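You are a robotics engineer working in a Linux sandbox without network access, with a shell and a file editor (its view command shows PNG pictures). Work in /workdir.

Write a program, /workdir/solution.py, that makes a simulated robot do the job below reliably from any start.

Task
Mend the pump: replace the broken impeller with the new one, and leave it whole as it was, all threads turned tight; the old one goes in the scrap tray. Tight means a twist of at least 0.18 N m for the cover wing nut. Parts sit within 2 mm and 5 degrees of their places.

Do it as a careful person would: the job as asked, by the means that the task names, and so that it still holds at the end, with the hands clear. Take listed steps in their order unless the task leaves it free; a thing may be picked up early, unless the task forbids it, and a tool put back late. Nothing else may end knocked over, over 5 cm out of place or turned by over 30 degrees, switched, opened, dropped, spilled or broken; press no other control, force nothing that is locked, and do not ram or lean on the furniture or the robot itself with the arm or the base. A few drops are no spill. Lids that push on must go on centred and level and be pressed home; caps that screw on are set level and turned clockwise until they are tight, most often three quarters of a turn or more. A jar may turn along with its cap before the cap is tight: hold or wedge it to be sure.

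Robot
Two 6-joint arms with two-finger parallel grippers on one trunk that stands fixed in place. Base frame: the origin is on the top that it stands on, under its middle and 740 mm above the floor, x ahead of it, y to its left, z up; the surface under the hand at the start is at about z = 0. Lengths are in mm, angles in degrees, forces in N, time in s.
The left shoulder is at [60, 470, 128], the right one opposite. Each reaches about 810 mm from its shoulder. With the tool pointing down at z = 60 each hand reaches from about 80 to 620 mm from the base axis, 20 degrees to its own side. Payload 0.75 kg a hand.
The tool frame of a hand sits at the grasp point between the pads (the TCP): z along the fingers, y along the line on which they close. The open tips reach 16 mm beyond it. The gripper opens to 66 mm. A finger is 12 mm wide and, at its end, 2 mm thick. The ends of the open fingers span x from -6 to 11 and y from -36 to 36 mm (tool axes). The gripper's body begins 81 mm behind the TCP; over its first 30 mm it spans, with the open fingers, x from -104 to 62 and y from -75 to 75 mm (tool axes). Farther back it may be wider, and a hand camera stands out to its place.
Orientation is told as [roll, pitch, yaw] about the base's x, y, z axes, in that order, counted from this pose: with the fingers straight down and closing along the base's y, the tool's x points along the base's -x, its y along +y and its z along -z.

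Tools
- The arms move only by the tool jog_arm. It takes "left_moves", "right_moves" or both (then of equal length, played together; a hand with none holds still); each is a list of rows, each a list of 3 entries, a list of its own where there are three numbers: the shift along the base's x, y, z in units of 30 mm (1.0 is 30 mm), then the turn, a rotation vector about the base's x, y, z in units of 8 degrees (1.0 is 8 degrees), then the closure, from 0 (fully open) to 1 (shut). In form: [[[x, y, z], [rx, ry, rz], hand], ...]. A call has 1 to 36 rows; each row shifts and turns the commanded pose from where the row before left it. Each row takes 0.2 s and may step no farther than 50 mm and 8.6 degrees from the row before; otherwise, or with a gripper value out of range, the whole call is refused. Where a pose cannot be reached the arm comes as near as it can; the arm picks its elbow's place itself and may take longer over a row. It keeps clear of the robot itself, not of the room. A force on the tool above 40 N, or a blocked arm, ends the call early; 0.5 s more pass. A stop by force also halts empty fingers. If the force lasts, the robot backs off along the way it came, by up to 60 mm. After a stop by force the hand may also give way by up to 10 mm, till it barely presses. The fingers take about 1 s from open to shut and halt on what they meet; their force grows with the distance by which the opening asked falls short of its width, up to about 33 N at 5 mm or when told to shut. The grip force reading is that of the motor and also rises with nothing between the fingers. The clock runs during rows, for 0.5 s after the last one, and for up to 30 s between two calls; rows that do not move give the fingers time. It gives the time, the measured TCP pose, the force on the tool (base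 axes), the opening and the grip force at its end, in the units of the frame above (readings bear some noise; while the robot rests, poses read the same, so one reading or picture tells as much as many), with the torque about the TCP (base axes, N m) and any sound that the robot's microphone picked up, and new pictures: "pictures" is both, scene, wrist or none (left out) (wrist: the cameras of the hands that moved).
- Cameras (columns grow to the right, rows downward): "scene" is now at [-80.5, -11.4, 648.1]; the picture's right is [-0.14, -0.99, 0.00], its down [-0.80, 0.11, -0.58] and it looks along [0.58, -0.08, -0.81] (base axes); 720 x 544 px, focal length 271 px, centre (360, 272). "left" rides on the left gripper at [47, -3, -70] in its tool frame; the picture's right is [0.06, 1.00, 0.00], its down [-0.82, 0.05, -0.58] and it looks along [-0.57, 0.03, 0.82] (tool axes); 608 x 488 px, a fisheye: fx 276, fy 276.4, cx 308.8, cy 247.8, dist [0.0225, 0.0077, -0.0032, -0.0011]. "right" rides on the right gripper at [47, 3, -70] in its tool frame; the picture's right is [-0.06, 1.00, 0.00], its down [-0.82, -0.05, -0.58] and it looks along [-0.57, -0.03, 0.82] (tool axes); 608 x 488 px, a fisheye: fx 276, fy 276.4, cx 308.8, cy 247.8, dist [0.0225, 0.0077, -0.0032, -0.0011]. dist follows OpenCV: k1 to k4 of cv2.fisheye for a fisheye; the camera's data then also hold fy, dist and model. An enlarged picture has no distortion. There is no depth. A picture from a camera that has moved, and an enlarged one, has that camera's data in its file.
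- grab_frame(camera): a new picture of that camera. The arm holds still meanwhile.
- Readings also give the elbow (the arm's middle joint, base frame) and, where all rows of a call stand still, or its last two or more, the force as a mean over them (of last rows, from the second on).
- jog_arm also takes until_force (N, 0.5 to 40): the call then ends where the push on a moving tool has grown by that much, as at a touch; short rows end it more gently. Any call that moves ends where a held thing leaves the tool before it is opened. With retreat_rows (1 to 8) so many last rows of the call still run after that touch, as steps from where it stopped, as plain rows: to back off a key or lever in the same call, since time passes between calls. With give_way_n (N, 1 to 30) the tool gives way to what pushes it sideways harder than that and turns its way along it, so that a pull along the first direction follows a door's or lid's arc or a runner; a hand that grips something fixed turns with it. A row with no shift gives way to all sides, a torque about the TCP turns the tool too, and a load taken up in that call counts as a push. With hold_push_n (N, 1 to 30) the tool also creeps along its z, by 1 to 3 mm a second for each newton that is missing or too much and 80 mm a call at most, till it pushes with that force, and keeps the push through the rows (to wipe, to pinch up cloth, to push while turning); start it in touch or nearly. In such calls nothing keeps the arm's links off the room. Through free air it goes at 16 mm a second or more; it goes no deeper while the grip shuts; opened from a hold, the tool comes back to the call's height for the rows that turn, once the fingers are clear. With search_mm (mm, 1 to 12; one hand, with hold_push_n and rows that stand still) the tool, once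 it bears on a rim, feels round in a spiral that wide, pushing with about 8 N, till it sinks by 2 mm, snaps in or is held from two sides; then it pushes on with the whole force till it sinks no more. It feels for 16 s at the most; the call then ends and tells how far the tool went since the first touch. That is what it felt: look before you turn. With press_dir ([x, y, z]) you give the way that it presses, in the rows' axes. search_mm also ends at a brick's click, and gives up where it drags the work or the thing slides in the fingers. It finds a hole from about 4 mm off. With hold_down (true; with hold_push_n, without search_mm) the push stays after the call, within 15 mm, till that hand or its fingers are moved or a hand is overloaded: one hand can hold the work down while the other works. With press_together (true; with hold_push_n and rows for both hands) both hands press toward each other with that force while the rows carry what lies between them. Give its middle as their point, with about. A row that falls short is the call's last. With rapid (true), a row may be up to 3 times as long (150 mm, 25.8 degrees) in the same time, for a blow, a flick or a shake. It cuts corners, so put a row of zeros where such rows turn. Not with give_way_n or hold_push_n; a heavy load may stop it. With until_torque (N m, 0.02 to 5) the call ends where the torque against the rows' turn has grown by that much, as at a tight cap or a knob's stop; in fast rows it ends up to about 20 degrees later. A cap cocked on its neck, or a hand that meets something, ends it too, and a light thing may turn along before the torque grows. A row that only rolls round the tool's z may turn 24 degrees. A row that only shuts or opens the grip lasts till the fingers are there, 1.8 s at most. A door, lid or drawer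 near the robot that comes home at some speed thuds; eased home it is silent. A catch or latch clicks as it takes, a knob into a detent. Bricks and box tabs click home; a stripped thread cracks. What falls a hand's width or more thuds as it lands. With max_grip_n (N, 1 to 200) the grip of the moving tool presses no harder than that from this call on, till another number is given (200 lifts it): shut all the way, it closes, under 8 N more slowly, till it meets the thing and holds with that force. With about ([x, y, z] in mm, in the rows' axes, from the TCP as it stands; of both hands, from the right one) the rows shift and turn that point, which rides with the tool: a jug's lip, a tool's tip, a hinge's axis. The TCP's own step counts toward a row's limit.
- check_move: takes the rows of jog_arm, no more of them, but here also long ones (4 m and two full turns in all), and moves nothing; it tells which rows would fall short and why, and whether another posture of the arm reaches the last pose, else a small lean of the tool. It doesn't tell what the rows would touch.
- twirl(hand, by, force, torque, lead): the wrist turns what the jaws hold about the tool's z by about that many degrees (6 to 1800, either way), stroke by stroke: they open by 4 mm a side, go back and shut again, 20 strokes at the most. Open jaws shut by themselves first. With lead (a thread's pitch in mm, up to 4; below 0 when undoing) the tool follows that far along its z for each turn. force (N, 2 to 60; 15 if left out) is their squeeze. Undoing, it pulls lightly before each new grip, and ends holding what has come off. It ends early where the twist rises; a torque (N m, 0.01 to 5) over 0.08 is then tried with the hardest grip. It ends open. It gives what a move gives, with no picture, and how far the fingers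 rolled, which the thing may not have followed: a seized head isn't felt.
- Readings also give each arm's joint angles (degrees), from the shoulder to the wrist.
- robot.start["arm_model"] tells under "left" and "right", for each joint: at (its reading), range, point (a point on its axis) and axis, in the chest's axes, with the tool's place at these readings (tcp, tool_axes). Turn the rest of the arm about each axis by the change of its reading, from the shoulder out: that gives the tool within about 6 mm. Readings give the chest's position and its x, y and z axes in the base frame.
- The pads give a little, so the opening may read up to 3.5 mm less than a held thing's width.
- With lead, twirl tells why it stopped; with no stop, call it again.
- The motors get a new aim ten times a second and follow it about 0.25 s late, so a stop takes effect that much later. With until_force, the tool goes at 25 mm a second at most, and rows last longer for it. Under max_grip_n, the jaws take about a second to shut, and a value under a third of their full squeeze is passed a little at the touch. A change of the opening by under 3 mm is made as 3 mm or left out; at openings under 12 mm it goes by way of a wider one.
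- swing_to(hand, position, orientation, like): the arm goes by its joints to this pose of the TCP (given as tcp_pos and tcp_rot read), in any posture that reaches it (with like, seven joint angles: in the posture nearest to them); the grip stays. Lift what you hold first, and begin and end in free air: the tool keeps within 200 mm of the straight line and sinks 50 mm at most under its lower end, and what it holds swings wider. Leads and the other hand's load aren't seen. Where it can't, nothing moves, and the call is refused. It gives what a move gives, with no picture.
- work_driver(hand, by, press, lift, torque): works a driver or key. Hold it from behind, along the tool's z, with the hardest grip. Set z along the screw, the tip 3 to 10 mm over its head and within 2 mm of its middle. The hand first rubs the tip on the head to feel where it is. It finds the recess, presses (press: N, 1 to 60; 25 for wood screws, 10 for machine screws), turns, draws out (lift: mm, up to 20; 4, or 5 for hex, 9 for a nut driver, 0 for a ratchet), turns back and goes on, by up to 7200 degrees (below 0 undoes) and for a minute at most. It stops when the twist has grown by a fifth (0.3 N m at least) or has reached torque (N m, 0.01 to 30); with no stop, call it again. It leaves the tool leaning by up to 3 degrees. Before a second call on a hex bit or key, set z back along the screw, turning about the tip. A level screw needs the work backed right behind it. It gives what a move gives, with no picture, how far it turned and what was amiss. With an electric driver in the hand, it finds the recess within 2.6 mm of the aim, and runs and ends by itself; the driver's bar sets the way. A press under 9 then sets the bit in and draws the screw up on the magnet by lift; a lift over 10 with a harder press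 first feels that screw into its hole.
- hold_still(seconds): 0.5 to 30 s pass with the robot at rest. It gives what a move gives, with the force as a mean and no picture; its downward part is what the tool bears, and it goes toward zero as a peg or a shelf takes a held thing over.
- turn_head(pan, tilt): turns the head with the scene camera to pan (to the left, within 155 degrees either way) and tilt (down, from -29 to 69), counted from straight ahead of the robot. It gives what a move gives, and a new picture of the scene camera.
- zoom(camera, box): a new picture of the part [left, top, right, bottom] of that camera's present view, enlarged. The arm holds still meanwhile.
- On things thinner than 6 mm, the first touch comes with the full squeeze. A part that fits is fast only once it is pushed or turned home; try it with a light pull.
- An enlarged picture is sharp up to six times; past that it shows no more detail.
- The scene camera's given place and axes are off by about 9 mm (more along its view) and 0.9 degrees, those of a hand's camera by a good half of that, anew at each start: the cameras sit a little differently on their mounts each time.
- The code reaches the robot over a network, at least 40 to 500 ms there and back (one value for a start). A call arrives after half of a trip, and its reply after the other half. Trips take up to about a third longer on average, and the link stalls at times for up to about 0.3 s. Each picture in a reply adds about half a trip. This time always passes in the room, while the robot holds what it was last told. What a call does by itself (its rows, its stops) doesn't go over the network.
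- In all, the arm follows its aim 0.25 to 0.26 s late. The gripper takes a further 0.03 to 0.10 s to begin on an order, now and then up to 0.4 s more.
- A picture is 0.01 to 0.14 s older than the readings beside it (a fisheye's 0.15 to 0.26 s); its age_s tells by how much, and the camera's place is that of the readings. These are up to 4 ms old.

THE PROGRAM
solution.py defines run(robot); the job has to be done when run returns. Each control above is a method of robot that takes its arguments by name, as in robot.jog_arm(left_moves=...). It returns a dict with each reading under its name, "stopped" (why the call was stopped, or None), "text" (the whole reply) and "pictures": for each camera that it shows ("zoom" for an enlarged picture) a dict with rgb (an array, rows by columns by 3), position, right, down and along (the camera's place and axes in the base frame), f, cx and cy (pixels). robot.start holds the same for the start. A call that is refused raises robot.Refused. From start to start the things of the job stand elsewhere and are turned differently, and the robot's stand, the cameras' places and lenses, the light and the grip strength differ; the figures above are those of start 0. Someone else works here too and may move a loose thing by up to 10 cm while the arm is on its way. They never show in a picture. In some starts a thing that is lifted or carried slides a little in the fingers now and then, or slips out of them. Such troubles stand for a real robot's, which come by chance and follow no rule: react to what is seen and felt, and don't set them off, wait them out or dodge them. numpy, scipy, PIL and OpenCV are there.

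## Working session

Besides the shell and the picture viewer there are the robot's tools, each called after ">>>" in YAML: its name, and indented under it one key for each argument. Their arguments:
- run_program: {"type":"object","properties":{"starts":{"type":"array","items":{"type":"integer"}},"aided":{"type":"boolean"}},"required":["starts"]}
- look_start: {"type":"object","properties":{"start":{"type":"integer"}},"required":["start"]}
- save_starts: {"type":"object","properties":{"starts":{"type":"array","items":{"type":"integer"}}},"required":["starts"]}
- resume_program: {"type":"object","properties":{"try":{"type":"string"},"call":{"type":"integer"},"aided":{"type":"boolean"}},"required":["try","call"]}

Start 0 reads:
t: 0.0
left_tcp_pos: [396.2, 365.8, 254.9]
left_tcp_rot: [0.2, 0.6, 0.0]
left_ft_force: [1.0, 0.8, 0.3]
left_moment: [0.04, 0.01, 0.0]
left_gripper_width: 66.0
left_grasp_force: 0.1
left_joint angles: [17.3, -0.8, 0.0, 85.8, 0.0, 95.6, 17.2]
left_elbow: [113.1, 453.9, 429.1]
right_tcp_pos: [289.9, -15.9, 251.7]
right_tcp_rot: [-0.7, 0.4, 0.1]
right_ft_force: [0.3, -0.1, -0.5]
right_moment: [0.06, -0.02, 0.0]
right_gripper_width: 66.0
right_grasp_force: 0.1
right_joint angles: [63.2, 44.5, 0.0, 15.2, 0.0, 121.1, 63.0]
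right_elbow: [174.0, -244.0, 300.0]
chest position: [0.2, -0.1, 127.9]
chest axes: [[1.0, 0.0004, 0.0], [-0.0004, 1.0, 0.0], [0.0, 0.0, 1.0]]
head pan, tilt: [-8.2, 54.3]
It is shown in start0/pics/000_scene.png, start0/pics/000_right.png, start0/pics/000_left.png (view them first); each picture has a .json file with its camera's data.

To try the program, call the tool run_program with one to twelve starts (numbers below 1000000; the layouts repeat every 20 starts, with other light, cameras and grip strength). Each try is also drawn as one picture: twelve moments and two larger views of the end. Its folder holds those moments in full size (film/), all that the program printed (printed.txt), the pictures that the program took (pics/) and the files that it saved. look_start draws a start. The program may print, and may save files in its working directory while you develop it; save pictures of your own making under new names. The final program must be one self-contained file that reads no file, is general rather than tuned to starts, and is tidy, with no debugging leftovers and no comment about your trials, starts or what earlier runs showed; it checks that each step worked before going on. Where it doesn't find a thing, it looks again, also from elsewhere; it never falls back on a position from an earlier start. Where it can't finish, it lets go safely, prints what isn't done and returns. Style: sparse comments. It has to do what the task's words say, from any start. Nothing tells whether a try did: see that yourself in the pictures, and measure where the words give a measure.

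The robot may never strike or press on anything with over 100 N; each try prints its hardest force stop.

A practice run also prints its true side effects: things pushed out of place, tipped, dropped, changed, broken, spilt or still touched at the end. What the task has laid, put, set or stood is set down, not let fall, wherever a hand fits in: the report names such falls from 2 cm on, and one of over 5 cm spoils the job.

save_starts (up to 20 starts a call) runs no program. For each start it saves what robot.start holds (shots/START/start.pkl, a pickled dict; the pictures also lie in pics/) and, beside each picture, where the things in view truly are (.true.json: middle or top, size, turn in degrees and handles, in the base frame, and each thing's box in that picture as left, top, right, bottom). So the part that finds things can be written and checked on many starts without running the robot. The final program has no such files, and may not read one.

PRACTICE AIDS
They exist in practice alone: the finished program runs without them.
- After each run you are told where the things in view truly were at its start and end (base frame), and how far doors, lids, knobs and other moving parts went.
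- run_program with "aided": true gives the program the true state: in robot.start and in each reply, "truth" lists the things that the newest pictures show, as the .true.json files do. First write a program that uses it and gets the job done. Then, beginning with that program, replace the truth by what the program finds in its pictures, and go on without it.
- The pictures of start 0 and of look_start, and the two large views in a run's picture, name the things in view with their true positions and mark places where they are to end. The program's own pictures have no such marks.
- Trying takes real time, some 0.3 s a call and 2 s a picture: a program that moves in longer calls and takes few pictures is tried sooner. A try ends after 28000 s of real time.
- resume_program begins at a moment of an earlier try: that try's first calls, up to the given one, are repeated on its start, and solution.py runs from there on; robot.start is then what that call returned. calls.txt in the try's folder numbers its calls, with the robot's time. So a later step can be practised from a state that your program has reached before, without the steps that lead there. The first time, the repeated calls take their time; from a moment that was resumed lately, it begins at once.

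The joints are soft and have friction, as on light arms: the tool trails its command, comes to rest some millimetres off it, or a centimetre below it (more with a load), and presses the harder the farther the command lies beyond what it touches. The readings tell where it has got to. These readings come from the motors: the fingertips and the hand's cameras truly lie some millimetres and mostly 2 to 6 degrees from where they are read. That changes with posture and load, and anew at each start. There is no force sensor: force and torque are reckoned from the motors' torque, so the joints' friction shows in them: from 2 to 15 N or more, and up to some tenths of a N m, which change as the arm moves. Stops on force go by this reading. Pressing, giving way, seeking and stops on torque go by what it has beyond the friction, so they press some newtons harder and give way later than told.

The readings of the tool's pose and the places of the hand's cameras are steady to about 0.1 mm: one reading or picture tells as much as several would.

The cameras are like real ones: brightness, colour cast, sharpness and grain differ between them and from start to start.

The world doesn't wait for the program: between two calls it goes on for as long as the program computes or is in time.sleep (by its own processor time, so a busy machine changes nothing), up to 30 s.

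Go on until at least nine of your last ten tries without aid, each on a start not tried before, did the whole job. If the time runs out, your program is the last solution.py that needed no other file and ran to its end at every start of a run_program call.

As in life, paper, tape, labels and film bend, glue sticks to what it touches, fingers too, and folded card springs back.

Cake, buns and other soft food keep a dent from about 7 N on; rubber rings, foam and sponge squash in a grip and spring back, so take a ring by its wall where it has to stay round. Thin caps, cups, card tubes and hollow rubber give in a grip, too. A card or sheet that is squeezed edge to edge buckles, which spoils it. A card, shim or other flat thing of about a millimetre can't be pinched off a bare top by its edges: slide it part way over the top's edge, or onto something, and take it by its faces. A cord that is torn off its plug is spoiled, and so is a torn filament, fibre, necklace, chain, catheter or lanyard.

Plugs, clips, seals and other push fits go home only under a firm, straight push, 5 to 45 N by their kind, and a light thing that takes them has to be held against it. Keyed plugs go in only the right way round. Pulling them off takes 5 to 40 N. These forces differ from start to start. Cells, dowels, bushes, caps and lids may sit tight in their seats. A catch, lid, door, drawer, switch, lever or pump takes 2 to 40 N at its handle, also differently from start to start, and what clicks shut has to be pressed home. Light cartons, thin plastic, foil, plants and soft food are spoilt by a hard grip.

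```bash
cd /workdir; ls -laR . | head -50; cat start0/pics/*.json; nproc; free -g; python3 -c "import cv2, scipy, numpy; print(cv2.__version__, scipy.__version__, numpy.__version__)"
```

```text
.:
total 16
drwxr-xr-x  4 agent agent 4096 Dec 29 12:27 .
drwxr-xr-x 22 root  root  4096 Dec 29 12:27 ..
drwxr-xr-x  2 agent agent 4096 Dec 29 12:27 pics
drwxr-xr-x  3 agent agent 4096 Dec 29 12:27 start0

./pics:
total 8
drwxr-xr-x 2 agent agent 4096 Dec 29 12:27 .
drwxr-xr-x 4 agent agent 4096 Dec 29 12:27 ..

./start0:
total 12
drwxr-xr-x 3 agent agent 4096 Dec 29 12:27 .
drwxr-xr-x 4 agent agent 4096 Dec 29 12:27 ..
drwxr-xr-x 2 agent agent 4096 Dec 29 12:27 pics

./start0/pics:
total 1388
drwxr-xr-x 2 agent agent   4096 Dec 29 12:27 .
drwxr-xr-x 3 agent agent   4096 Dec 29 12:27 ..
-rw-r--r-- 1 agent agent    271 Jan  1  1970 000_left.json
-rw-r--r-- 1 agent agent 368261 Jan  1  1970 000_left.png
-rw-r--r-- 1 agent agent    273 Jan  1  1970 000_right.json
-rw-r--r-- 1 agent agent 452849 Jan  1  1970 000_right.png
-rw-r--r-- 1 agent agent    195 Jan  1  1970 000_scene.json
-rw-r--r-- 1 agent agent 576331 Jan  1  1970 000_scene.png
{"position": [349.2, 363.7, 325.8], "right": [-0.0593, 0.9982, 0.0059], "down": [0.822, 0.0455, 0.5676], "along": [0.5663, 0.0384, -0.8232], "f": 276.0, "cx": 308.8, "cy": 247.8, "fy": 276.4, "dist": [0.0225, 0.0077, -0.0032, -0.0011], "model": "fisheye", "age_s": 0.233}{"position": [243.7, -11.7, 322.4], "right": [0.058, 0.9982, -0.0117], "down": [0.8202, -0.0409, 0.5706], "along": [0.5691, -0.0428, -0.8211], "f": 276.0, "cx": 308.8, "cy": 247.8, "fy": 276.4, "dist": [0.0225, 0.0077, -0.0032, -0.0011], "model": "fisheye", "age_s": 0.239}{"position": [-80.5, -11.4, 648.1], "right": [-0.1414, -0.9899, 0.0], "down": [-0.804, 0.1149, -0.5835], "along":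 [0.5776, -0.0825, -0.8121], "f": 270.7, "cx": 360.0, "cy": 272.0, "age_s": 0.027}2
               total        used        free      shared  buff/cache   available
Mem:               3           0           3           0           0           3
Swap:              0           0           0
4.12.0 1.16.1 2.3.5
```

View /workdir/start0/pics/000_scene.png

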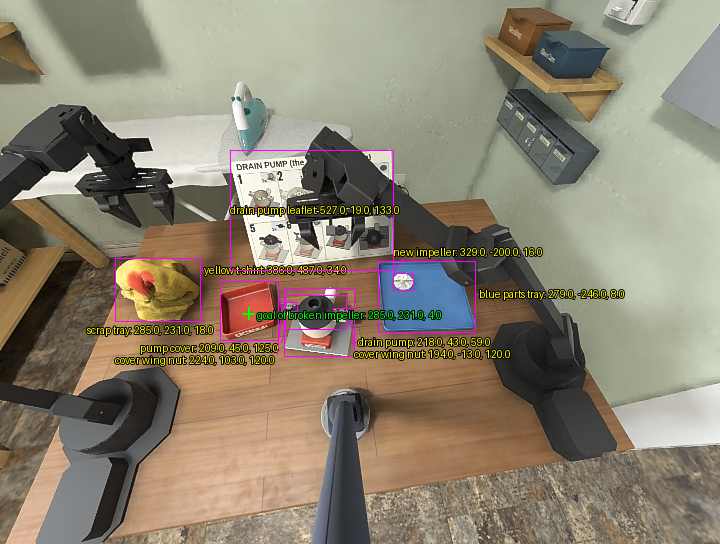

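View /workdir/start0/pics/000_right.png

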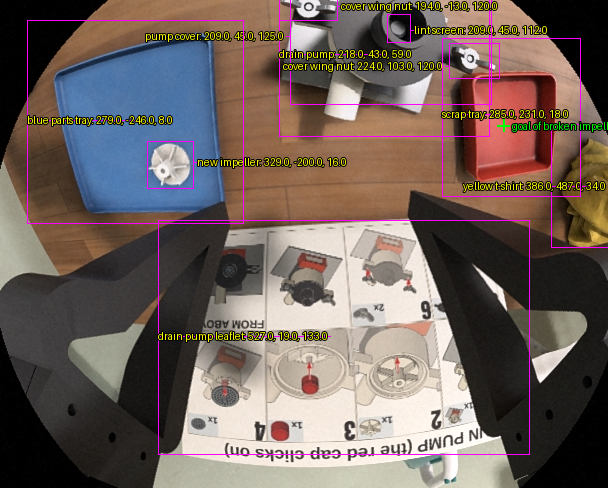

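View /workdir/start0/pics/000_left.png

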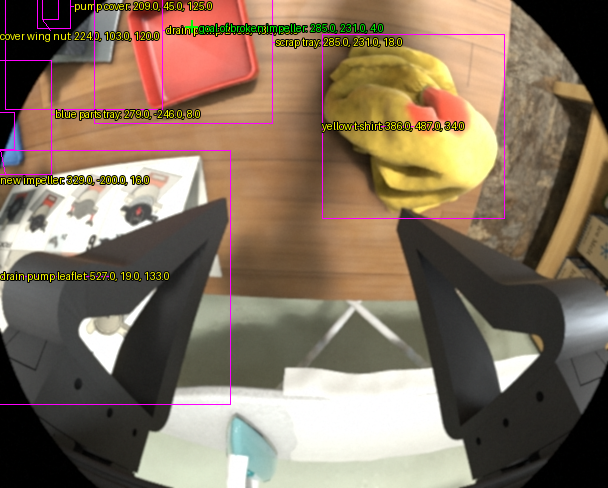

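>>> save_starts:
  starts: [0,1,2,3,4,5,6,7,8,9,10,11,12,13,14,15,16,17,18,19]

```text
shots/0: start.pkl, pics/000_scene.true.json, pics/000_right.true.json, pics/000_left.true.json
shots/1: start.pkl, pics/000_scene.true.json, pics/000_right.true.json, pics/000_left.true.json
shots/2: start.pkl, pics/000_scene.true.json, pics/000_right.true.json, pics/000_left.true.json
shots/3: start.pkl, pics/000_scene.true.json, pics/000_right.true.json, pics/000_left.true.json
shots/4: start.pkl, pics/000_scene.true.json, pics/000_right.true.json, pics/000_left.true.json
shots/5: start.pkl, pics/000_scene.true.json, pics/000_right.true.json, pics/000_left.true.json
shots/6: start.pkl, pics/000_scene.true.json, pics/000_right.true.json, pics/000_left.true.json
shots/7: start.pkl, pics/000_scene.true.json, pics/000_right.true.json, pics/000_left.true.json
shots/8: start.pkl, pics/000_scene.true.json, pics/000_right.true.json, pics/000_left.true.json
shots/9: start.pkl, pics/000_scene.true.json, pics/000_right.true.json, pics/000_left.true.json
shots/10: start.pkl, pics/000_scene.true.json, pics/000_right.true.json, pics/000_left.true.json
shots/11: start.pkl, pics/000_scene.true.json, pics/000_right.true.json, pics/000_left.true.json
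shots/12: start.pkl, pics/000_scene.true.json, pics/000_right.true.json, pics/000_left.true.json
shots/13: start.pkl, pics/000_scene.true.json, pics/000_right.true.json, pics/000_left.true.json
shots/14: start.pkl, pics/000_scene.true.json, pics/000_right.true.json, pics/000_left.true.json
shots/15: start.pkl, pics/000_scene.true.json, pics/000_right.true.json, pics/000_left.true.json
shots/16: start.pkl, pics/000_scene.true.json, pics/000_right.true.json, pics/000_left.true.json
shots/17: start.pkl, pics/000_scene.true.json, pics/000_right.true.json, pics/000_left.true.json
shots/18: start.pkl, pics/000_scene.true.json, pics/000_right.true.json, pics/000_left.true.json
shots/19: start.pkl, pics/000_scene.true.json, pics/000_right.true.json, pics/000_left.true.json
```

```bash
cd /workdir; ls -R shots | head -30; cat shots/0/pics/*scene*.true.json; python3 -c "
import pickle
d=pickle.load(open('shots/0/start.pkl','rb'))
for k,v in d.items():
    if k=='pictures':
        for c,p in v.items(): print(c,{a:(b.shape if hasattr(b,'shape') and b.ndim>1 else b) for a,b in p.items()})
    else: print(k,repr(v))
"
```

```text
shots:
0
1
10
11
12
13
14
15
16
17
18
19
2
3
4
5
6
7
8
9

shots/0:
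pics
start.pkl

shots/0/pics:
000_left.json
000_left.png
000_left.true.json
{"time_s": 0.0, "things": [{"name": "drain pump", "centre": [218.0, 43.0, 59.0], "size": [160.0, 138.0, 118.0], "yaw": -105.0, "tilt": 0, "foot_top_z": [0.0, 118.0], "box": [284, 288, 354, 356]}, {"name": "new impeller", "centre": [329.0, -200.0, 16.0], "size": [56.0, 56.0, 24.0], "yaw": -96.0, "tilt": 0, "foot_top_z": [4.0, 28.0], "box": [393, 273, 413, 290]}, {"name": "lint screen", "centre": [209.0, 45.0, 112.0], "size": [75.0, 75.0, 24.0], "yaw": -105.0, "tilt": 0, "foot_top_z": [100.0, 124.0]}, {"name": "pump cover", "centre": [209.0, 45.0, 125.0], "size": [140.0, 86.0, 40.0], "yaw": -105.0, "tilt": 0, "foot_top_z": [105.0, 145.0], "box": [285, 295, 346, 329]}, {"name": "cover wing nut", "centre": [224.0, 103.0, 120.0], "size": [36.0, 16.0, 20.0], "yaw": -105.0, "tilt": 0, "foot_top_z": [110.0, 130.0], "box": [281, 302, 297, 311]}, {"name": "cover wing nut", "centre": [194.0, -13.0, 120.0], "size": [36.0, 16.0, 20.0], "yaw": -105.0, "tilt": 0, "foot_top_z": [110.0, 130.0], "box": [333, 308, 350, 317]}, {"name": "scrap tray", "top": [285.0, 231.0, 4.0], "size": [124.0, 124.0], "yaw": -78.0}, {"name": "yellow t-shirt", "centre": [386.0, 487.0, 34.0], "corners": [[284.0, 411.0, 6.0], [367.0, 379.0, 13.0], [496.0, 476.0, 9.0], [410.0, 588.0, 2.0]], "top_z": 120.0, "own_corners": [[387.0, 418.0, 2.0], [387.0, 474.0, 1.0], [480.0, 515.0, 1.0], [305.0, 428.0, 5.0]], "lies_open": 0.21, "neck": [392.0, 578.0, 2.0], "box": [115, 258, 200, 321]}, {"name": "drain pump leaflet", "centre": [527.0, 19.0, 133.0], "size": [420.0, 193.0, 265.0], "yaw": -89.0, "tilt": 0, "foot_top_z": [0.0, 265.0], "box": [230, 150, 393, 270]}, {"name": "scrap tray", "centre": [285.0, 231.0, 18.0], "size": [130.0, 130.0, 35.0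], "yaw": -78.0, "tilt": 0, "foot_top_z": [0.0, 35.0], "box": [220, 281, 278, 340]}, {"name": "blue parts tray", "centre": [279.0, -246.0, 8.0], "size": [240.0, 220.0, 16.0], "yaw": -96.0, "tilt": 0, "foot_top_z": [0.0, 16.0], "box": [378, 261, 475, 332]}]}stopped None
text 't: 0.0\nleft_tcp_pos: [396.2, 365.8, 254.9]\nleft_tcp_rot: [0.2, 0.6, 0.0]\nleft_ft_force: [1.0, 0.8, 0.3]\nleft_moment: [0.04, 0.01, 0.0]\nleft_gripper_width: 66.0\nleft_grasp_force: 0.1\nleft_joint angles: [17.3, -0.8, 0.0, 85.8, 0.0, 95.6, 17.2]\nleft_elbow: [113.1, 453.9, 429.1]\nright_tcp_pos: [289.9, -15.9, 251.7]\nright_tcp_rot: [-0.7, 0.4, 0.1]\nright_ft_force: [0.3, -0.1, -0.5]\nright_moment: [0.06, -0.02, 0.0]\nright_gripper_width: 66.0\nright_grasp_force: 0.1\nright_joint angles: [63.2, 44.5, 0.0, 15.2, 0.0, 121.1, 63.0]\nright_elbow: [174.0, -244.0, 300.0]\nchest position: [0.2, -0.1, 127.9]\nchest axes: [[1.0, 0.0004, 0.0], [-0.0004, 1.0, 0.0], [0.0, 0.0, 1.0]]\nhead pan, tilt: [-8.2, 54.3]'
t 0.0
left_tcp_pos [396.2, 365.8, 254.9]
left_tcp_rot [0.2, 0.6, 0.0]
left_ft_force [1.0, 0.8, 0.3]
left_moment [0.04, 0.01, 0.0]
left_gripper_width 66.0
left_grasp_force 0.1
left_joint angles [17.3, -0.8, 0.0, 85.8, 0.0, 95.6, 17.2]
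left_elbow [113.1, 453.9, 429.1]
right_tcp_pos [289.9, -15.9, 251.7]
right_tcp_rot [-0.7, 0.4, 0.1]
right_ft_force [0.3, -0.1, -0.5]
right_moment [0.06, -0.02, 0.0]
right_gripper_width 66.0
right_grasp_force 0.1
right_joint angles [63.2, 44.5, 0.0, 15.2, 0.0, 121.1, 63.0]
right_elbow [174.0, -244.0, 300.0]
chest position [0.2, -0.1, 127.9]
chest axes [[1.0, 0.0004, 0.0], [-0.0004, 1.0, 0.0], [0.0, 0.0, 1.0]]
head pan, tilt [-8.2, 54.3]
scene {'position': array([-80.5, -11.4, 648.1]), 'right': array([-0.1414, -0.9899,  0.    ]), 'down': array([-0.804 ,  0.1149, -0.5835]), 'along': array([ 0.5776, -0.0825, -0.8121]), 'f': 270.7, 'cx': 360.0, 'cy': 272.0, 'age_s': 0.027, 'rgb': (544, 720, 3)}
right {'position': array([243.7, -11.7, 322.4]), 'right': array([ 0.058 ,  0.9982, -0.0117]), 'down': array([ 0.8202, -0.0409,  0.5706]), 'along': array([ 0.5691, -0.0428, -0.8211]), 'f': 276.0, 'cx': 308.8, 'cy': 247.8, 'fy': 276.4, 'dist': array([ 0.0225,  0.0077, -0.0032, -0.0011]), 'model': 'fisheye', 'age_s': 0.239, 'rgb': (488, 608, 3)}
left {'position': array([349.2, 363.7, 325.8]), 'right': array([-0.0593,  0.9982,  0.0059]), 'down': array([0.822 , 0.0455, 0.5676]), 'along': array([ 0.5663,  0.0384, -0.8232]), 'f': 276.0, 'cx': 308.8, 'cy': 247.8, 'fy': 276.4, 'dist': array([ 0.0225,  0.0077, -0.0032, -0.0011]), 'model': 'fisheye', 'age_s': 0.233, 'rgb': (488, 608, 3)}
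arm_model {'left': {'at': [17.25, -0.76, 0.01, 85.84, -0.02, 95.55, 17.16], 'range': [[-175.0, 175.0], [-104.0, 70.0], [0.0, 0.0], [2.0, 178.0], [-175.0, 175.0], [-105.0, 126.0], [-175.0, 175.0]], 'point': [[60.0, 470.0, -48.0], [60.0, 470.0, 0.0], [60.0, 470.0, 0.0], [113.1, 453.5, 300.8], [303.4, 394.4, 317.9], [398.5, 364.9, 326.5], [397.4, 365.2, 221.8]], 'axis': [[0.0, 0.0, -1.0], [0.2966, 0.955, 0.0], [0.0, 0.0, 0.0], [0.2966, 0.955, 0.0], [-0.9515, 0.2955, -0.0857], [0.2966, 0.955, 0.0003], [0.0105, -0.0036, 0.9999]], 'slides': [False, False, False, False, False, False, False], 'tcp': [396.5, 365.6, 126.8], 'tool_axes': [[-1.0, 0.0007, 0.0097], [0.0008, 1.0, 0.0036], [-0.0097, 0.0036, -0.9999]]}, 'right': {'at': [63.16, 44.5, 0.0, 15.25, 0.04, 121.11, 63.04], 'range': [[-175.0, 175.0], [-104.0, 70.0], [0.0, 0.0], [2.0, 178.0], [-175.0, 175.0], [-105.0, 126.0], [-175.0, 175.0]], 'point': [[60.0, -470.0, -48.0], [60.0, -470.0, 0.0], [60.0, -470.0, 0.0], [174.1, -244.5, 172.3], [252.1, -90.3, 273.1], [291.1, -13.3, 323.4], [290.3, -14.6, 218.7]], 'axis': [[0.0, 0.0, 1.0], [-0.8923, 0.4515, 0.0], [0.0, 0.0, 0.0], [-0.8923, 0.4515, 0.0], [0.39, 0.7707, 0.5039], [-0.8924, 0.4512, 0.0006], [-0.0072, -0.013, -0.9999]], 'slides': [False, False, False, False, False, False, False], 'tcp': [289.7, -15.9, 123.7], 'tool_axes': [[-1.0, -0.0016, 0.0064], [-0.0017, 0.9999, -0.013], [-0.0064, -0.013, -0.9999]]}}
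```

```bash
cd /workdir; mkdir -p tmp; cat > tmp/m.py <<'E'
import json,pickle,numpy as np,cv2
ims=[]
for s in range(20):
    d=pickle.load(open(f'shots/{s}/start.pkl','rb'))
    print(s,d['left_tcp_pos'],d['right_tcp_pos'],d['head pan, tilt'],d['pictures']['scene']['position'],d['pictures']['scene']['f'],d['chest position'], d['arm_model']['left']['point'][1])
    T={}
    for c in ('scene','left','right'):
        for t in json.load(open(f'shots/{s}/pics/000_{c}.true.json'))['things']:
            if 'centre' in t: T[(t['name'],tuple(t['centre']))]=t
    for k,t in T.items():
        print('    ',t['name'],t['centre'],t.get('size'),t.get('yaw'),t.get('foot_top_z'))
    ims.append(d['pictures']['scene']['rgb'][:,:,::-1])
for k in range(0,20,6):
    g=ims[k:k+6]
    while len(g)<6: g.append(np.zeros_like(ims[0]))
    cv2.imwrite(f'tmp/sc{k}.jpg',np.vstack([np.hstack(g[:3]),np.hstack(g[3:])]))
E
python3 tmp/m.py
```

```text
0 [396.2, 365.8, 254.9] [289.9, -15.9, 251.7] [-8.2, 54.3] [-80.5 -11.4 648.1] 270.7 [0.2, -0.1, 127.9] [60.0, 470.0, 0.0]
     drain pump [218.0, 43.0, 59.0] [160.0, 138.0, 118.0] -105.0 [0.0, 118.0]
     new impeller [329.0, -200.0, 16.0] [56.0, 56.0, 24.0] -96.0 [4.0, 28.0]
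     lint screen [209.0, 45.0, 112.0] [75.0, 75.0, 24.0] -105.0 [100.0, 124.0]
     pump cover [209.0, 45.0, 125.0] [140.0, 86.0, 40.0] -105.0 [105.0, 145.0]
     cover wing nut [224.0, 103.0, 120.0] [36.0, 16.0, 20.0] -105.0 [110.0, 130.0]
     cover wing nut [194.0, -13.0, 120.0] [36.0, 16.0, 20.0] -105.0 [110.0, 130.0]
     yellow t-shirt [386.0, 487.0, 34.0] None None None
     drain pump leaflet [527.0, 19.0, 133.0] [420.0, 193.0, 265.0] -89.0 [0.0, 265.0]
     scrap tray [285.0, 231.0, 18.0] [130.0, 130.0, 35.0] -78.0 [0.0, 35.0]
     blue parts tray [279.0, -246.0, 8.0] [240.0, 220.0, 16.0] -96.0 [0.0, 16.0]
1 [331.3, 124.9, 253.9] [273.4, -96.5, 278.7] [-9.3, 46.0] [-71.8 -14.5 660.4] 330.9 [0.0, -0.1, 128.1] [60.0, 470.0, 0.0]
     drain pump [392.0, -23.0, 59.0] [160.0, 138.0, 118.0] -71.0 [0.0, 118.0]
     new impeller [379.0, -243.0, 16.0] [56.0, 56.0, 24.0] -81.0 [4.0, 28.0]
     pump cover [383.0, -26.0, 125.0] [140.0, 86.0, 40.0] -71.0 [105.0, 145.0]
     cover wing nut [364.0, 30.0, 120.0] [36.0, 16.0, 20.0] -71.0 [110.0, 130.0]
     cover wing nut [403.0, -83.0, 120.0] [36.0, 16.0, 20.0] -71.0 [110.0, 130.0]
     scrap tray [316.0, 185.0, 18.0] [130.0, 130.0, 35.0] -89.0 [0.0, 35.0]
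     blue parts tray [342.0, -299.0, 8.0] [240.0, 220.0, 16.0] -81.0 [0.0, 16.0]
     drain pump leaflet [600.0, -52.0, 133.0] [420.0, 193.0, 265.0] -91.0 [0.0, 265.0]
     yellow t-shirt [436.0, 437.0, 34.0] None None None
2 [305.1, 180.5, 254.4] [325.3, -139.4, 252.8] [15.1, 51.9] [-79.8  21.7 651.5] 282.6 [-0.0, -0.1, 128.0] [60.0, 470.0, 0.0]
     drain pump [272.0, -22.0, 59.0] [160.0, 138.0, 118.0] -136.0 [0.0, 118.0]
     new impeller [363.0, -252.0, 16.0] [56.0, 56.0, 24.0] -86.0 [4.0, 28.0]
     lint screen [266.0, -16.0, 112.0] [75.0, 75.0, 24.0] -136.0 [100.0, 124.0]
     pump cover [266.0, -16.0, 125.0] [140.0, 86.0, 40.0] -136.0 [105.0, 145.0]
     cover wing nut [309.0, 26.0, 120.0] [36.0, 16.0, 20.0] -136.0 [110.0, 130.0]
     cover wing nut [223.0, -57.0, 120.0] [36.0, 16.0, 20.0] -136.0 [110.0, 130.0]
     scrap tray [327.0, 194.0, 18.0] [130.0, 130.0, 35.0] -90.0 [0.0, 35.0]
     blue parts tray [322.0, -305.0, 8.0] [240.0, 220.0, 16.0] -86.0 [0.0, 16.0]
     drain pump leaflet [572.0, 44.0, 133.0] [420.0, 193.0, 265.0] -92.0 [0.0, 265.0]
     yellow t-shirt [437.0, 436.0, 34.0] None None None
3 [314.0, 164.6, 254.0] [334.8, -116.3, 252.9] [-9.3, 56.3] [-83.2 -12.6 645.3] 294.0 [-0.0, -0.1, 127.9] [60.0, 470.0, 0.0]
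     drain pump [276.0, -11.0, 59.0] [160.0, 138.0, 118.0] -95.0 [0.0, 118.0]
     new impeller [369.0, -256.0, 16.0] [56.0, 56.0, 24.0] -89.0 [4.0, 28.0]
     lint screen [267.0, -10.0, 112.0] [75.0, 75.0, 24.0] -95.0 [100.0, 124.0]
     pump cover [267.0, -10.0, 125.0] [140.0, 86.0, 40.0] -95.0 [105.0, 145.0]
     cover wing nut [272.0, 49.0, 120.0] [36.0, 16.0, 20.0] -95.0 [110.0, 130.0]
     cover wing nut [262.0, -70.0, 120.0] [36.0, 16.0, 20.0] -95.0 [110.0, 130.0]
     scrap tray [324.0, 196.0, 18.0] [130.0, 130.0, 35.0] -95.0 [0.0, 35.0]
     drain pump leaflet [576.0, -41.0, 133.0] [420.0, 193.0, 265.0] -94.0 [0.0, 265.0]
     blue parts tray [325.0, -307.0, 8.0] [240.0, 220.0, 16.0] -89.0 [0.0, 16.0]
     yellow t-shirt [436.0, 437.0, 34.0] None None None
4 [323.8, 144.0, 276.1] [306.3, -176.4, 276.5] [-4.0, 56.9] [-83.1  -5.4 644.6] 286.5 [-0.1, 0.1, 127.9] [60.0, 470.0, 0.0]
     drain pump [300.0, -35.0, 59.0] [160.0, 138.0, 118.0] -99.0 [0.0, 118.0]
     new impeller [370.0, -256.0, 16.0] [56.0, 56.0, 24.0] -83.0 [4.0, 28.0]
     lint screen [291.0, -34.0, 112.0] [75.0, 75.0, 24.0] -99.0 [100.0, 124.0]
     pump cover [291.0, -34.0, 125.0] [140.0, 86.0, 40.0] -99.0 [105.0, 145.0]
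     cover wing nut [301.0, 25.0, 120.0] [36.0, 16.0, 20.0] -99.0 [110.0, 130.0]
     cover wing nut [282.0, -93.0, 120.0] [36.0, 16.0, 20.0] -99.0 [110.0, 130.0]
     scrap tray [337.0, 193.0, 18.0] [130.0, 130.0, 35.0] -100.0 [0.0, 35.0]
     blue parts tray [332.0, -311.0, 8.0] [240.0, 220.0, 16.0] -83.0 [0.0, 16.0]
     drain pump leaflet [573.0, 62.0, 133.0] [420.0, 193.0, 265.0] -94.0 [0.0, 265.0]
     yellow t-shirt [436.0, 437.0, 34.0] None None None
5 [298.0, 191.6, 255.2] [341.5, -95.8, 253.4] [-2.7, 58.8] [-85.4  -3.5 642.1] 359.8 [-0.1, -0.2, 127.9] [60.0, 470.0, 0.0]
     drain pump [347.0, 42.0, 59.0] [160.0, 138.0, 118.0] -97.0 [0.0, 118.0]
     new impeller [395.0, -167.0, 16.0] [56.0, 56.0, 24.0] -93.0 [4.0, 28.0]
     pump cover [338.0, 43.0, 125.0] [140.0, 86.0, 40.0] -97.0 [105.0, 145.0]
     cover wing nut [345.0, 103.0, 120.0] [36.0, 16.0, 20.0] -97.0 [110.0, 130.0]
     cover wing nut [331.0, -16.0, 120.0] [36.0, 16.0, 20.0] -97.0 [110.0, 130.0]
     scrap tray [340.0, 240.0, 18.0] [130.0, 130.0, 35.0] -104.0 [0.0, 35.0]
     blue parts tray [348.0, -215.0, 8.0] [240.0, 220.0, 16.0] -93.0 [0.0, 16.0]
     drain pump leaflet [591.0, 1.0, 133.0] [420.0, 193.0, 265.0] -90.0 [0.0, 265.0]
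     yellow t-shirt [436.0, 487.0, 34.0] None None None
6 [331.0, 127.3, 253.3] [307.8, -176.0, 255.1] [-10.3, 63.6] [-93.  -12.1 636. ] 362.1 [-0.0, 0.1, 128.0] [60.0, 470.0, 0.0]
     drain pump [334.0, -55.0, 59.0] [160.0, 138.0, 118.0] -109.0 [0.0, 118.0]
     new impeller [325.0, -250.0, 16.0] [56.0, 56.0, 24.0] -90.0 [4.0, 28.0]
     pump cover [325.0, -52.0, 125.0] [140.0, 86.0, 40.0] -109.0 [105.0, 145.0]
     cover wing nut [345.0, 4.0, 120.0] [36.0, 16.0, 20.0] -109.0 [110.0, 130.0]
     cover wing nut [306.0, -109.0, 120.0] [36.0, 16.0, 20.0] -109.0 [110.0, 130.0]
     scrap tray [308.0, 183.0, 18.0] [130.0, 130.0, 35.0] -119.0 [0.0, 35.0]
     blue parts tray [280.0, -300.0, 8.0] [240.0, 220.0, 16.0] -90.0 [0.0, 16.0]
     drain pump leaflet [545.0, -89.0, 133.0] [420.0, 193.0, 265.0] -88.0 [0.0, 265.0]
     yellow t-shirt [387.0, 436.0, 34.0] None None None
7 [311.1, 280.3, 286.0] [287.6, -40.9, 252.9] [12.3, 60.7] [-89.5  15.4 639.6] 306.3 [0.2, -0.1, 127.9] [60.0, 470.0, 0.0]
     drain pump [208.0, 17.0, 59.0] [160.0, 138.0, 118.0] -147.0 [0.0, 118.0]
     new impeller [291.0, -206.0, 16.0] [56.0, 56.0, 24.0] -73.0 [4.0, 28.0]
     lint screen [203.0, 25.0, 112.0] [75.0, 75.0, 24.0] -147.0 [100.0, 124.0]
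     pump cover [203.0, 25.0, 125.0] [140.0, 86.0, 40.0] -147.0 [105.0, 145.0]
     cover wing nut [253.0, 58.0, 120.0] [36.0, 16.0, 20.0] -147.0 [110.0, 130.0]
     cover wing nut [153.0, -9.0, 120.0] [36.0, 16.0, 20.0] -147.0 [110.0, 130.0]
     scrap tray [253.0, 241.0, 18.0] [130.0, 130.0, 35.0] -121.0 [0.0, 35.0]
     drain pump leaflet [502.0, 107.0, 133.0] [420.0, 193.0, 265.0] -90.0 [0.0, 265.0]
     yellow t-shirt [336.0, 487.0, 34.0] None None None
     blue parts tray [263.0, -267.0, 8.0] [240.0, 220.0, 16.0] -73.0 [0.0, 16.0]
8 [265.8, 116.5, 298.0] [322.8, -146.0, 278.2] [9.0, 65.2] [-95.   10.3 634.1] 298.5 [0.2, 0.0, 128.1] [60.0, 470.0, 0.0]
     drain pump [243.0, -28.0, 59.0] [160.0, 138.0, 118.0] -86.0 [0.0, 118.0]
     new impeller [376.0, -234.0, 16.0] [56.0, 56.0, 24.0] -91.0 [4.0, 28.0]
     lint screen [234.0, -29.0, 112.0] [75.0, 75.0, 24.0] -86.0 [100.0, 124.0]
     pump cover [234.0, -29.0, 125.0] [140.0, 86.0, 40.0] -86.0 [105.0, 145.0]
     cover wing nut [231.0, 31.0, 120.0] [36.0, 16.0, 20.0] -86.0 [110.0, 130.0]
     cover wing nut [238.0, -89.0, 120.0] [36.0, 16.0, 20.0] -86.0 [110.0, 130.0]
     scrap tray [328.0, 195.0, 18.0] [130.0, 130.0, 35.0] -114.0 [0.0, 35.0]
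     blue parts tray [331.0, -284.0, 8.0] [240.0, 220.0, 16.0] -91.0 [0.0, 16.0]
     drain pump leaflet [579.0, -70.0, 133.0] [420.0, 193.0, 265.0] -86.0 [0.0, 265.0]
     yellow t-shirt [437.0, 436.0, 34.0] None None None
9 [330.5, 129.0, 253.0] [328.3, -133.5, 254.0] [11.5, 64.1] [-94.   13.4 635.4] 302.4 [0.1, 0.0, 127.9] [60.0, 470.0, 0.0]
     drain pump [259.0, -21.0, 59.0] [160.0, 138.0, 118.0] -115.0 [0.0, 118.0]
     new impeller [385.0, -256.0, 16.0] [56.0, 56.0, 24.0] -92.0 [4.0, 28.0]
     lint screen [250.0, -17.0, 112.0] [75.0, 75.0, 24.0] -115.0 [100.0, 124.0]
     pump cover [250.0, -17.0, 125.0] [140.0, 86.0, 40.0] -115.0 [105.0, 145.0]
     cover wing nut [276.0, 37.0, 120.0] [36.0, 16.0, 20.0] -115.0 [110.0, 130.0]
     cover wing nut [225.0, -72.0, 120.0] [36.0, 16.0, 20.0] -115.0 [110.0, 130.0]
     scrap tray [368.0, 182.0, 18.0] [130.0, 130.0, 35.0] -101.0 [0.0, 35.0]
     blue parts tray [338.0, -304.0, 8.0] [240.0, 220.0, 16.0] -92.0 [0.0, 16.0]
     drain pump leaflet [582.0, -6.0, 133.0] [420.0, 193.0, 265.0] -93.0 [0.0, 265.0]
     yellow t-shirt [436.0, 437.0, 34.0] None None None
10 [280.9, 216.4, 320.3] [300.4, -470.2, 326.2] [16.3, 68.8] [-101.8   17.   630.2] 314.3 [-0.2, 0.1, 128.0] [60.0, 470.0, 0.0]
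     drain pump [175.0, 42.0, 59.0] [160.0, 138.0, 118.0] -95.0 [0.0, 118.0]
     new impeller [323.0, -207.0, 16.0] [56.0, 56.0, 24.0] -87.0 [4.0, 28.0]
     lint screen [166.0, 43.0, 112.0] [75.0, 75.0, 24.0] -95.0 [100.0, 124.0]
     pump cover [166.0, 43.0, 125.0] [140.0, 86.0, 40.0] -95.0 [105.0, 145.0]
     cover wing nut [172.0, 103.0, 120.0] [36.0, 16.0, 20.0] -95.0 [110.0, 130.0]
     cover wing nut [161.0, -17.0, 120.0] [36.0, 16.0, 20.0] -95.0 [110.0, 130.0]
     scrap tray [260.0, 248.0, 18.0] [130.0, 130.0, 35.0] -98.0 [0.0, 35.0]
     blue parts tray [281.0, -259.0, 8.0] [240.0, 220.0, 16.0] -87.0 [0.0, 16.0]
     yellow t-shirt [387.0, 486.0, 34.0] None None None
11 [316.0, 161.2, 254.4] [344.2, -82.0, 252.3] [15.3, 52.1] [-80.1  21.8 651.3] 320.1 [0.2, 0.3, 127.8] [60.0, 470.0, 0.0]
     drain pump [273.0, 4.0, 59.0] [160.0, 138.0, 118.0] -115.0 [0.0, 118.0]
     new impeller [381.0, -225.0, 16.0] [56.0, 56.0, 24.0] -90.0 [4.0, 28.0]
     lint screen [264.0, 8.0, 112.0] [75.0, 75.0, 24.0] -115.0 [100.0, 124.0]
     pump cover [264.0, 8.0, 125.0] [140.0, 86.0, 40.0] -115.0 [105.0, 145.0]
     cover wing nut [290.0, 62.0, 120.0] [36.0, 16.0, 20.0] -115.0 [110.0, 130.0]
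     cover wing nut [239.0, -46.0, 120.0] [36.0, 16.0, 20.0] -115.0 [110.0, 130.0]
     scrap tray [325.0, 196.0, 18.0] [130.0, 130.0, 35.0] -82.0 [0.0, 35.0]
     drain pump leaflet [563.0, -36.0, 133.0] [420.0, 193.0, 265.0] -90.0 [0.0, 265.0]
     blue parts tray [336.0, -275.0, 8.0] [240.0, 220.0, 16.0] -90.0 [0.0, 16.0]
     yellow t-shirt [436.0, 437.0, 34.0] None None None
12 [336.7, 111.0, 252.9] [321.5, -149.0, 254.1] [3.1, 60.3] [-87.4   4.  640.1] 282.8 [-0.2, -0.1, 128.0] [60.0, 470.0, 0.0]
     drain pump [252.0, -51.0, 59.0] [160.0, 138.0, 118.0] -127.0 [0.0, 118.0]
     new impeller [375.0, -250.0, 16.0] [56.0, 56.0, 24.0] -92.0 [4.0, 28.0]
     lint screen [244.0, -45.0, 112.0] [75.0, 75.0, 24.0] -127.0 [100.0, 124.0]
     pump cover [244.0, -45.0, 125.0] [140.0, 86.0, 40.0] -127.0 [105.0, 145.0]
     cover wing nut [280.0, 3.0, 120.0] [36.0, 16.0, 20.0] -127.0 [110.0, 130.0]
     cover wing nut [208.0, -93.0, 120.0] [36.0, 16.0, 20.0] -127.0 [110.0, 130.0]
     scrap tray [304.0, 158.0, 18.0] [130.0, 130.0, 35.0] -67.0 [0.0, 35.0]
     blue parts tray [329.0, -299.0, 8.0] [240.0, 220.0, 16.0] -92.0 [0.0, 16.0]
     drain pump leaflet [595.0, -69.0, 133.0] [420.0, 193.0, 265.0] -89.0 [0.0, 265.0]
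     yellow t-shirt [437.0, 436.0, 34.0] None None None
13 [323.9, 144.1, 253.3] [327.5, -134.4, 253.3] [12.2, 60.3] [-89.   15.3 640.1] 305.7 [-0.0, 0.1, 127.9] [60.0, 470.0, 0.0]
     drain pump [302.0, -36.0, 59.0] [160.0, 138.0, 118.0] -99.0 [0.0, 118.0]
     new impeller [380.0, -250.0, 16.0] [56.0, 56.0, 24.0] -90.0 [4.0, 28.0]
     lint screen [293.0, -35.0, 112.0] [75.0, 75.0, 24.0] -99.0 [100.0, 124.0]
     pump cover [293.0, -35.0, 125.0] [140.0, 86.0, 40.0] -99.0 [105.0, 145.0]
     cover wing nut [302.0, 24.0, 120.0] [36.0, 16.0, 20.0] -99.0 [110.0, 130.0]
     cover wing nut [284.0, -94.0, 120.0] [36.0, 16.0, 20.0] -99.0 [110.0, 130.0]
     scrap tray [331.0, 181.0, 18.0] [130.0, 130.0, 35.0] -73.0 [0.0, 35.0]
     drain pump leaflet [569.0, -127.0, 133.0] [420.0, 193.0, 265.0] -87.0 [0.0, 265.0]
     blue parts tray [335.0, -300.0, 8.0] [240.0, 220.0, 16.0] -90.0 [0.0, 16.0]
     yellow t-shirt [436.0, 437.0, 34.0] None None None
14 [320.7, 151.7, 254.3] [308.1, -174.4, 254.9] [1.2, 59.3] [-86.1   1.6 641.3] 324.5 [0.1, 0.0, 128.0] [60.0, 470.0, 0.0]
     drain pump [267.0, -35.0, 59.0] [160.0, 138.0, 118.0] -65.0 [0.0, 118.0]
     new impeller [398.0, -257.0, 16.0] [56.0, 56.0, 24.0] -82.0 [4.0, 28.0]
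     lint screen [259.0, -39.0, 112.0] [75.0, 75.0, 24.0] -65.0 [100.0, 124.0]
     pump cover [259.0, -39.0, 125.0] [140.0, 86.0, 40.0] -65.0 [105.0, 145.0]
     cover wing nut [233.0, 15.0, 120.0] [36.0, 16.0, 20.0] -65.0 [110.0, 130.0]
     cover wing nut [284.0, -93.0, 120.0] [36.0, 16.0, 20.0] -65.0 [110.0, 130.0]
     scrap tray [314.0, 195.0, 18.0] [130.0, 130.0, 35.0] -88.0 [0.0, 35.0]
     blue parts tray [360.0, -312.0, 8.0] [240.0, 220.0, 16.0] -82.0 [0.0, 16.0]
     drain pump leaflet [578.0, 68.0, 133.0] [420.0, 193.0, 265.0] -91.0 [0.0, 265.0]
     yellow t-shirt [437.0, 436.0, 34.0] None None None
15 [331.5, 255.8, 254.8] [300.7, -470.0, 326.3] [-1.7, 56.8] [-82.8  -2.3 644.7] 363.6 [-0.0, -0.2, 128.0] [60.0, 470.0, 0.0]
     drain pump [287.0, 57.0, 59.0] [160.0, 138.0, 118.0] -138.0 [0.0, 118.0]
     new impeller [368.0, -194.0, 16.0] [56.0, 56.0, 24.0] -88.0 [4.0, 28.0]
     pump cover [281.0, 64.0, 125.0] [140.0, 86.0, 40.0] -138.0 [105.0, 145.0]
     cover wing nut [326.0, 104.0, 120.0] [36.0, 16.0, 20.0] -138.0 [110.0, 130.0]
     cover wing nut [237.0, 24.0, 120.0] [36.0, 16.0, 20.0] -138.0 [110.0, 130.0]
     scrap tray [366.0, 245.0, 18.0] [130.0, 130.0, 35.0] -89.0 [0.0, 35.0]
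     yellow t-shirt [437.0, 486.0, 34.0] None None None
     blue parts tray [324.0, -246.0, 8.0] [240.0, 220.0, 16.0] -88.0 [0.0, 16.0]
     drain pump leaflet [577.0, -48.0, 133.0] [420.0, 193.0, 265.0] -85.0 [0.0, 265.0]
16 [346.2, 75.7, 252.8] [317.9, -156.3, 253.8] [-2.0, 56.4] [-82.3  -2.8 645.2] 284.4 [0.1, -0.2, 127.9] [60.0, 470.0, 0.0]
     drain pump [292.0, -63.0, 59.0] [160.0, 138.0, 118.0] -96.0 [0.0, 118.0]
     new impeller [328.0, -251.0, 16.0] [56.0, 56.0, 24.0] -77.0 [4.0, 28.0]
     lint screen [283.0, -62.0, 112.0] [75.0, 75.0, 24.0] -96.0 [100.0, 124.0]
     pump cover [283.0, -62.0, 125.0] [140.0, 86.0, 40.0] -96.0 [105.0, 145.0]
     cover wing nut [289.0, -2.0, 120.0] [36.0, 16.0, 20.0] -96.0 [110.0, 130.0]
     cover wing nut [277.0, -121.0, 120.0] [36.0, 16.0, 20.0] -96.0 [110.0, 130.0]
     scrap tray [256.0, 140.0, 18.0] [130.0, 130.0, 35.0] -97.0 [0.0, 35.0]
     drain pump leaflet [549.0, -3.0, 133.0] [420.0, 193.0, 265.0] -89.0 [0.0, 265.0]
     blue parts tray [295.0, -311.0, 8.0] [240.0, 220.0, 16.0] -77.0 [0.0, 16.0]
     yellow t-shirt [387.0, 436.0, 34.0] None None None
17 [316.2, 161.0, 253.9] [320.0, -151.9, 254.5] [0.2, 58.7] [-8.530e+01  2.000e-01  6.421e+02] 366.6 [-0.1, -0.1, 127.9] [60.0, 470.0, 0.0]
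     drain pump [351.0, -12.0, 59.0] [160.0, 138.0, 118.0] -88.0 [0.0, 118.0]
     new impeller [389.0, -238.0, 16.0] [56.0, 56.0, 24.0] -91.0 [4.0, 28.0]
     pump cover [342.0, -12.0, 125.0] [140.0, 86.0, 40.0] -88.0 [105.0, 145.0]
     cover wing nut [340.0, 48.0, 120.0] [36.0, 16.0, 20.0] -88.0 [110.0, 130.0]
     cover wing nut [344.0, -72.0, 120.0] [36.0, 16.0, 20.0] -88.0 [110.0, 130.0]
     scrap tray [332.0, 186.0, 18.0] [130.0, 130.0, 35.0] -60.0 [0.0, 35.0]
     blue parts tray [343.0, -288.0, 8.0] [240.0, 220.0, 16.0] -91.0 [0.0, 16.0]
     drain pump leaflet [576.0, -109.0, 133.0] [420.0, 193.0, 265.0] -89.0 [0.0, 265.0]
     yellow t-shirt [436.0, 437.0, 34.0] None None None
18 [272.7, 100.0, 289.6] [339.9, -100.8, 252.2] [3.1, 55.7] [-81.5   4.2 646.2] 348.8 [0.0, -0.1, 128.2] [60.0, 470.0, 0.0]
     drain pump [363.0, -10.0, 59.0] [160.0, 138.0, 118.0] -130.0 [0.0, 118.0]
     new impeller [382.0, -234.0, 16.0] [56.0, 56.0, 24.0] -102.0 [4.0, 28.0]
     lint screen [356.0, -4.0, 112.0] [75.0, 75.0, 24.0] -130.0 [100.0, 124.0]
     pump cover [356.0, -4.0, 125.0] [140.0, 86.0, 40.0] -130.0 [105.0, 145.0]
     cover wing nut [395.0, 42.0, 120.0] [36.0, 16.0, 20.0] -130.0 [110.0, 130.0]
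     cover wing nut [318.0, -50.0, 120.0] [36.0, 16.0, 20.0] -130.0 [110.0, 130.0]
     blue parts tray [328.0, -274.0, 8.0] [240.0, 220.0, 16.0] -102.0 [0.0, 16.0]
     scrap tray [366.0, 195.0, 18.0] [130.0, 130.0, 35.0] -87.0 [0.0, 35.0]
     drain pump leaflet [597.0, 27.0, 133.0] [420.0, 193.0, 265.0] -89.0 [0.0, 265.0]
19 [381.4, 314.6, 276.1] [289.8, -17.3, 252.4] [1.5, 62.1] [-89.8   1.8 637.8] 284.2 [0.0, 0.0, 128.0] [60.0, 470.0, 0.0]
     drain pump [242.0, 56.0, 59.0] [160.0, 138.0, 118.0] -42.0 [0.0, 118.0]
     new impeller [380.0, -150.0, 16.0] [56.0, 56.0, 24.0] -90.0 [4.0, 28.0]
     lint screen [236.0, 49.0, 112.0] [75.0, 75.0, 24.0] -42.0 [100.0, 124.0]
     pump cover [236.0, 49.0, 125.0] [140.0, 86.0, 40.0] -42.0 [105.0, 145.0]
     cover wing nut [192.0, 89.0, 120.0] [36.0, 16.0, 20.0] -42.0 [110.0, 130.0]
     cover wing nut [281.0, 9.0, 120.0] [36.0, 16.0, 20.0] -42.0 [110.0, 130.0]
     scrap tray [310.0, 297.0, 18.0] [130.0, 130.0, 35.0] -88.0 [0.0, 35.0]
     blue parts tray [335.0, -200.0, 8.0] [240.0, 220.0, 16.0] -90.0 [0.0, 16.0]
     drain pump leaflet [565.0, 130.0, 133.0] [420.0, 193.0, 265.0] -88.0 [0.0, 265.0]
     yellow t-shirt [436.0, 537.0, 34.0] None None None
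```

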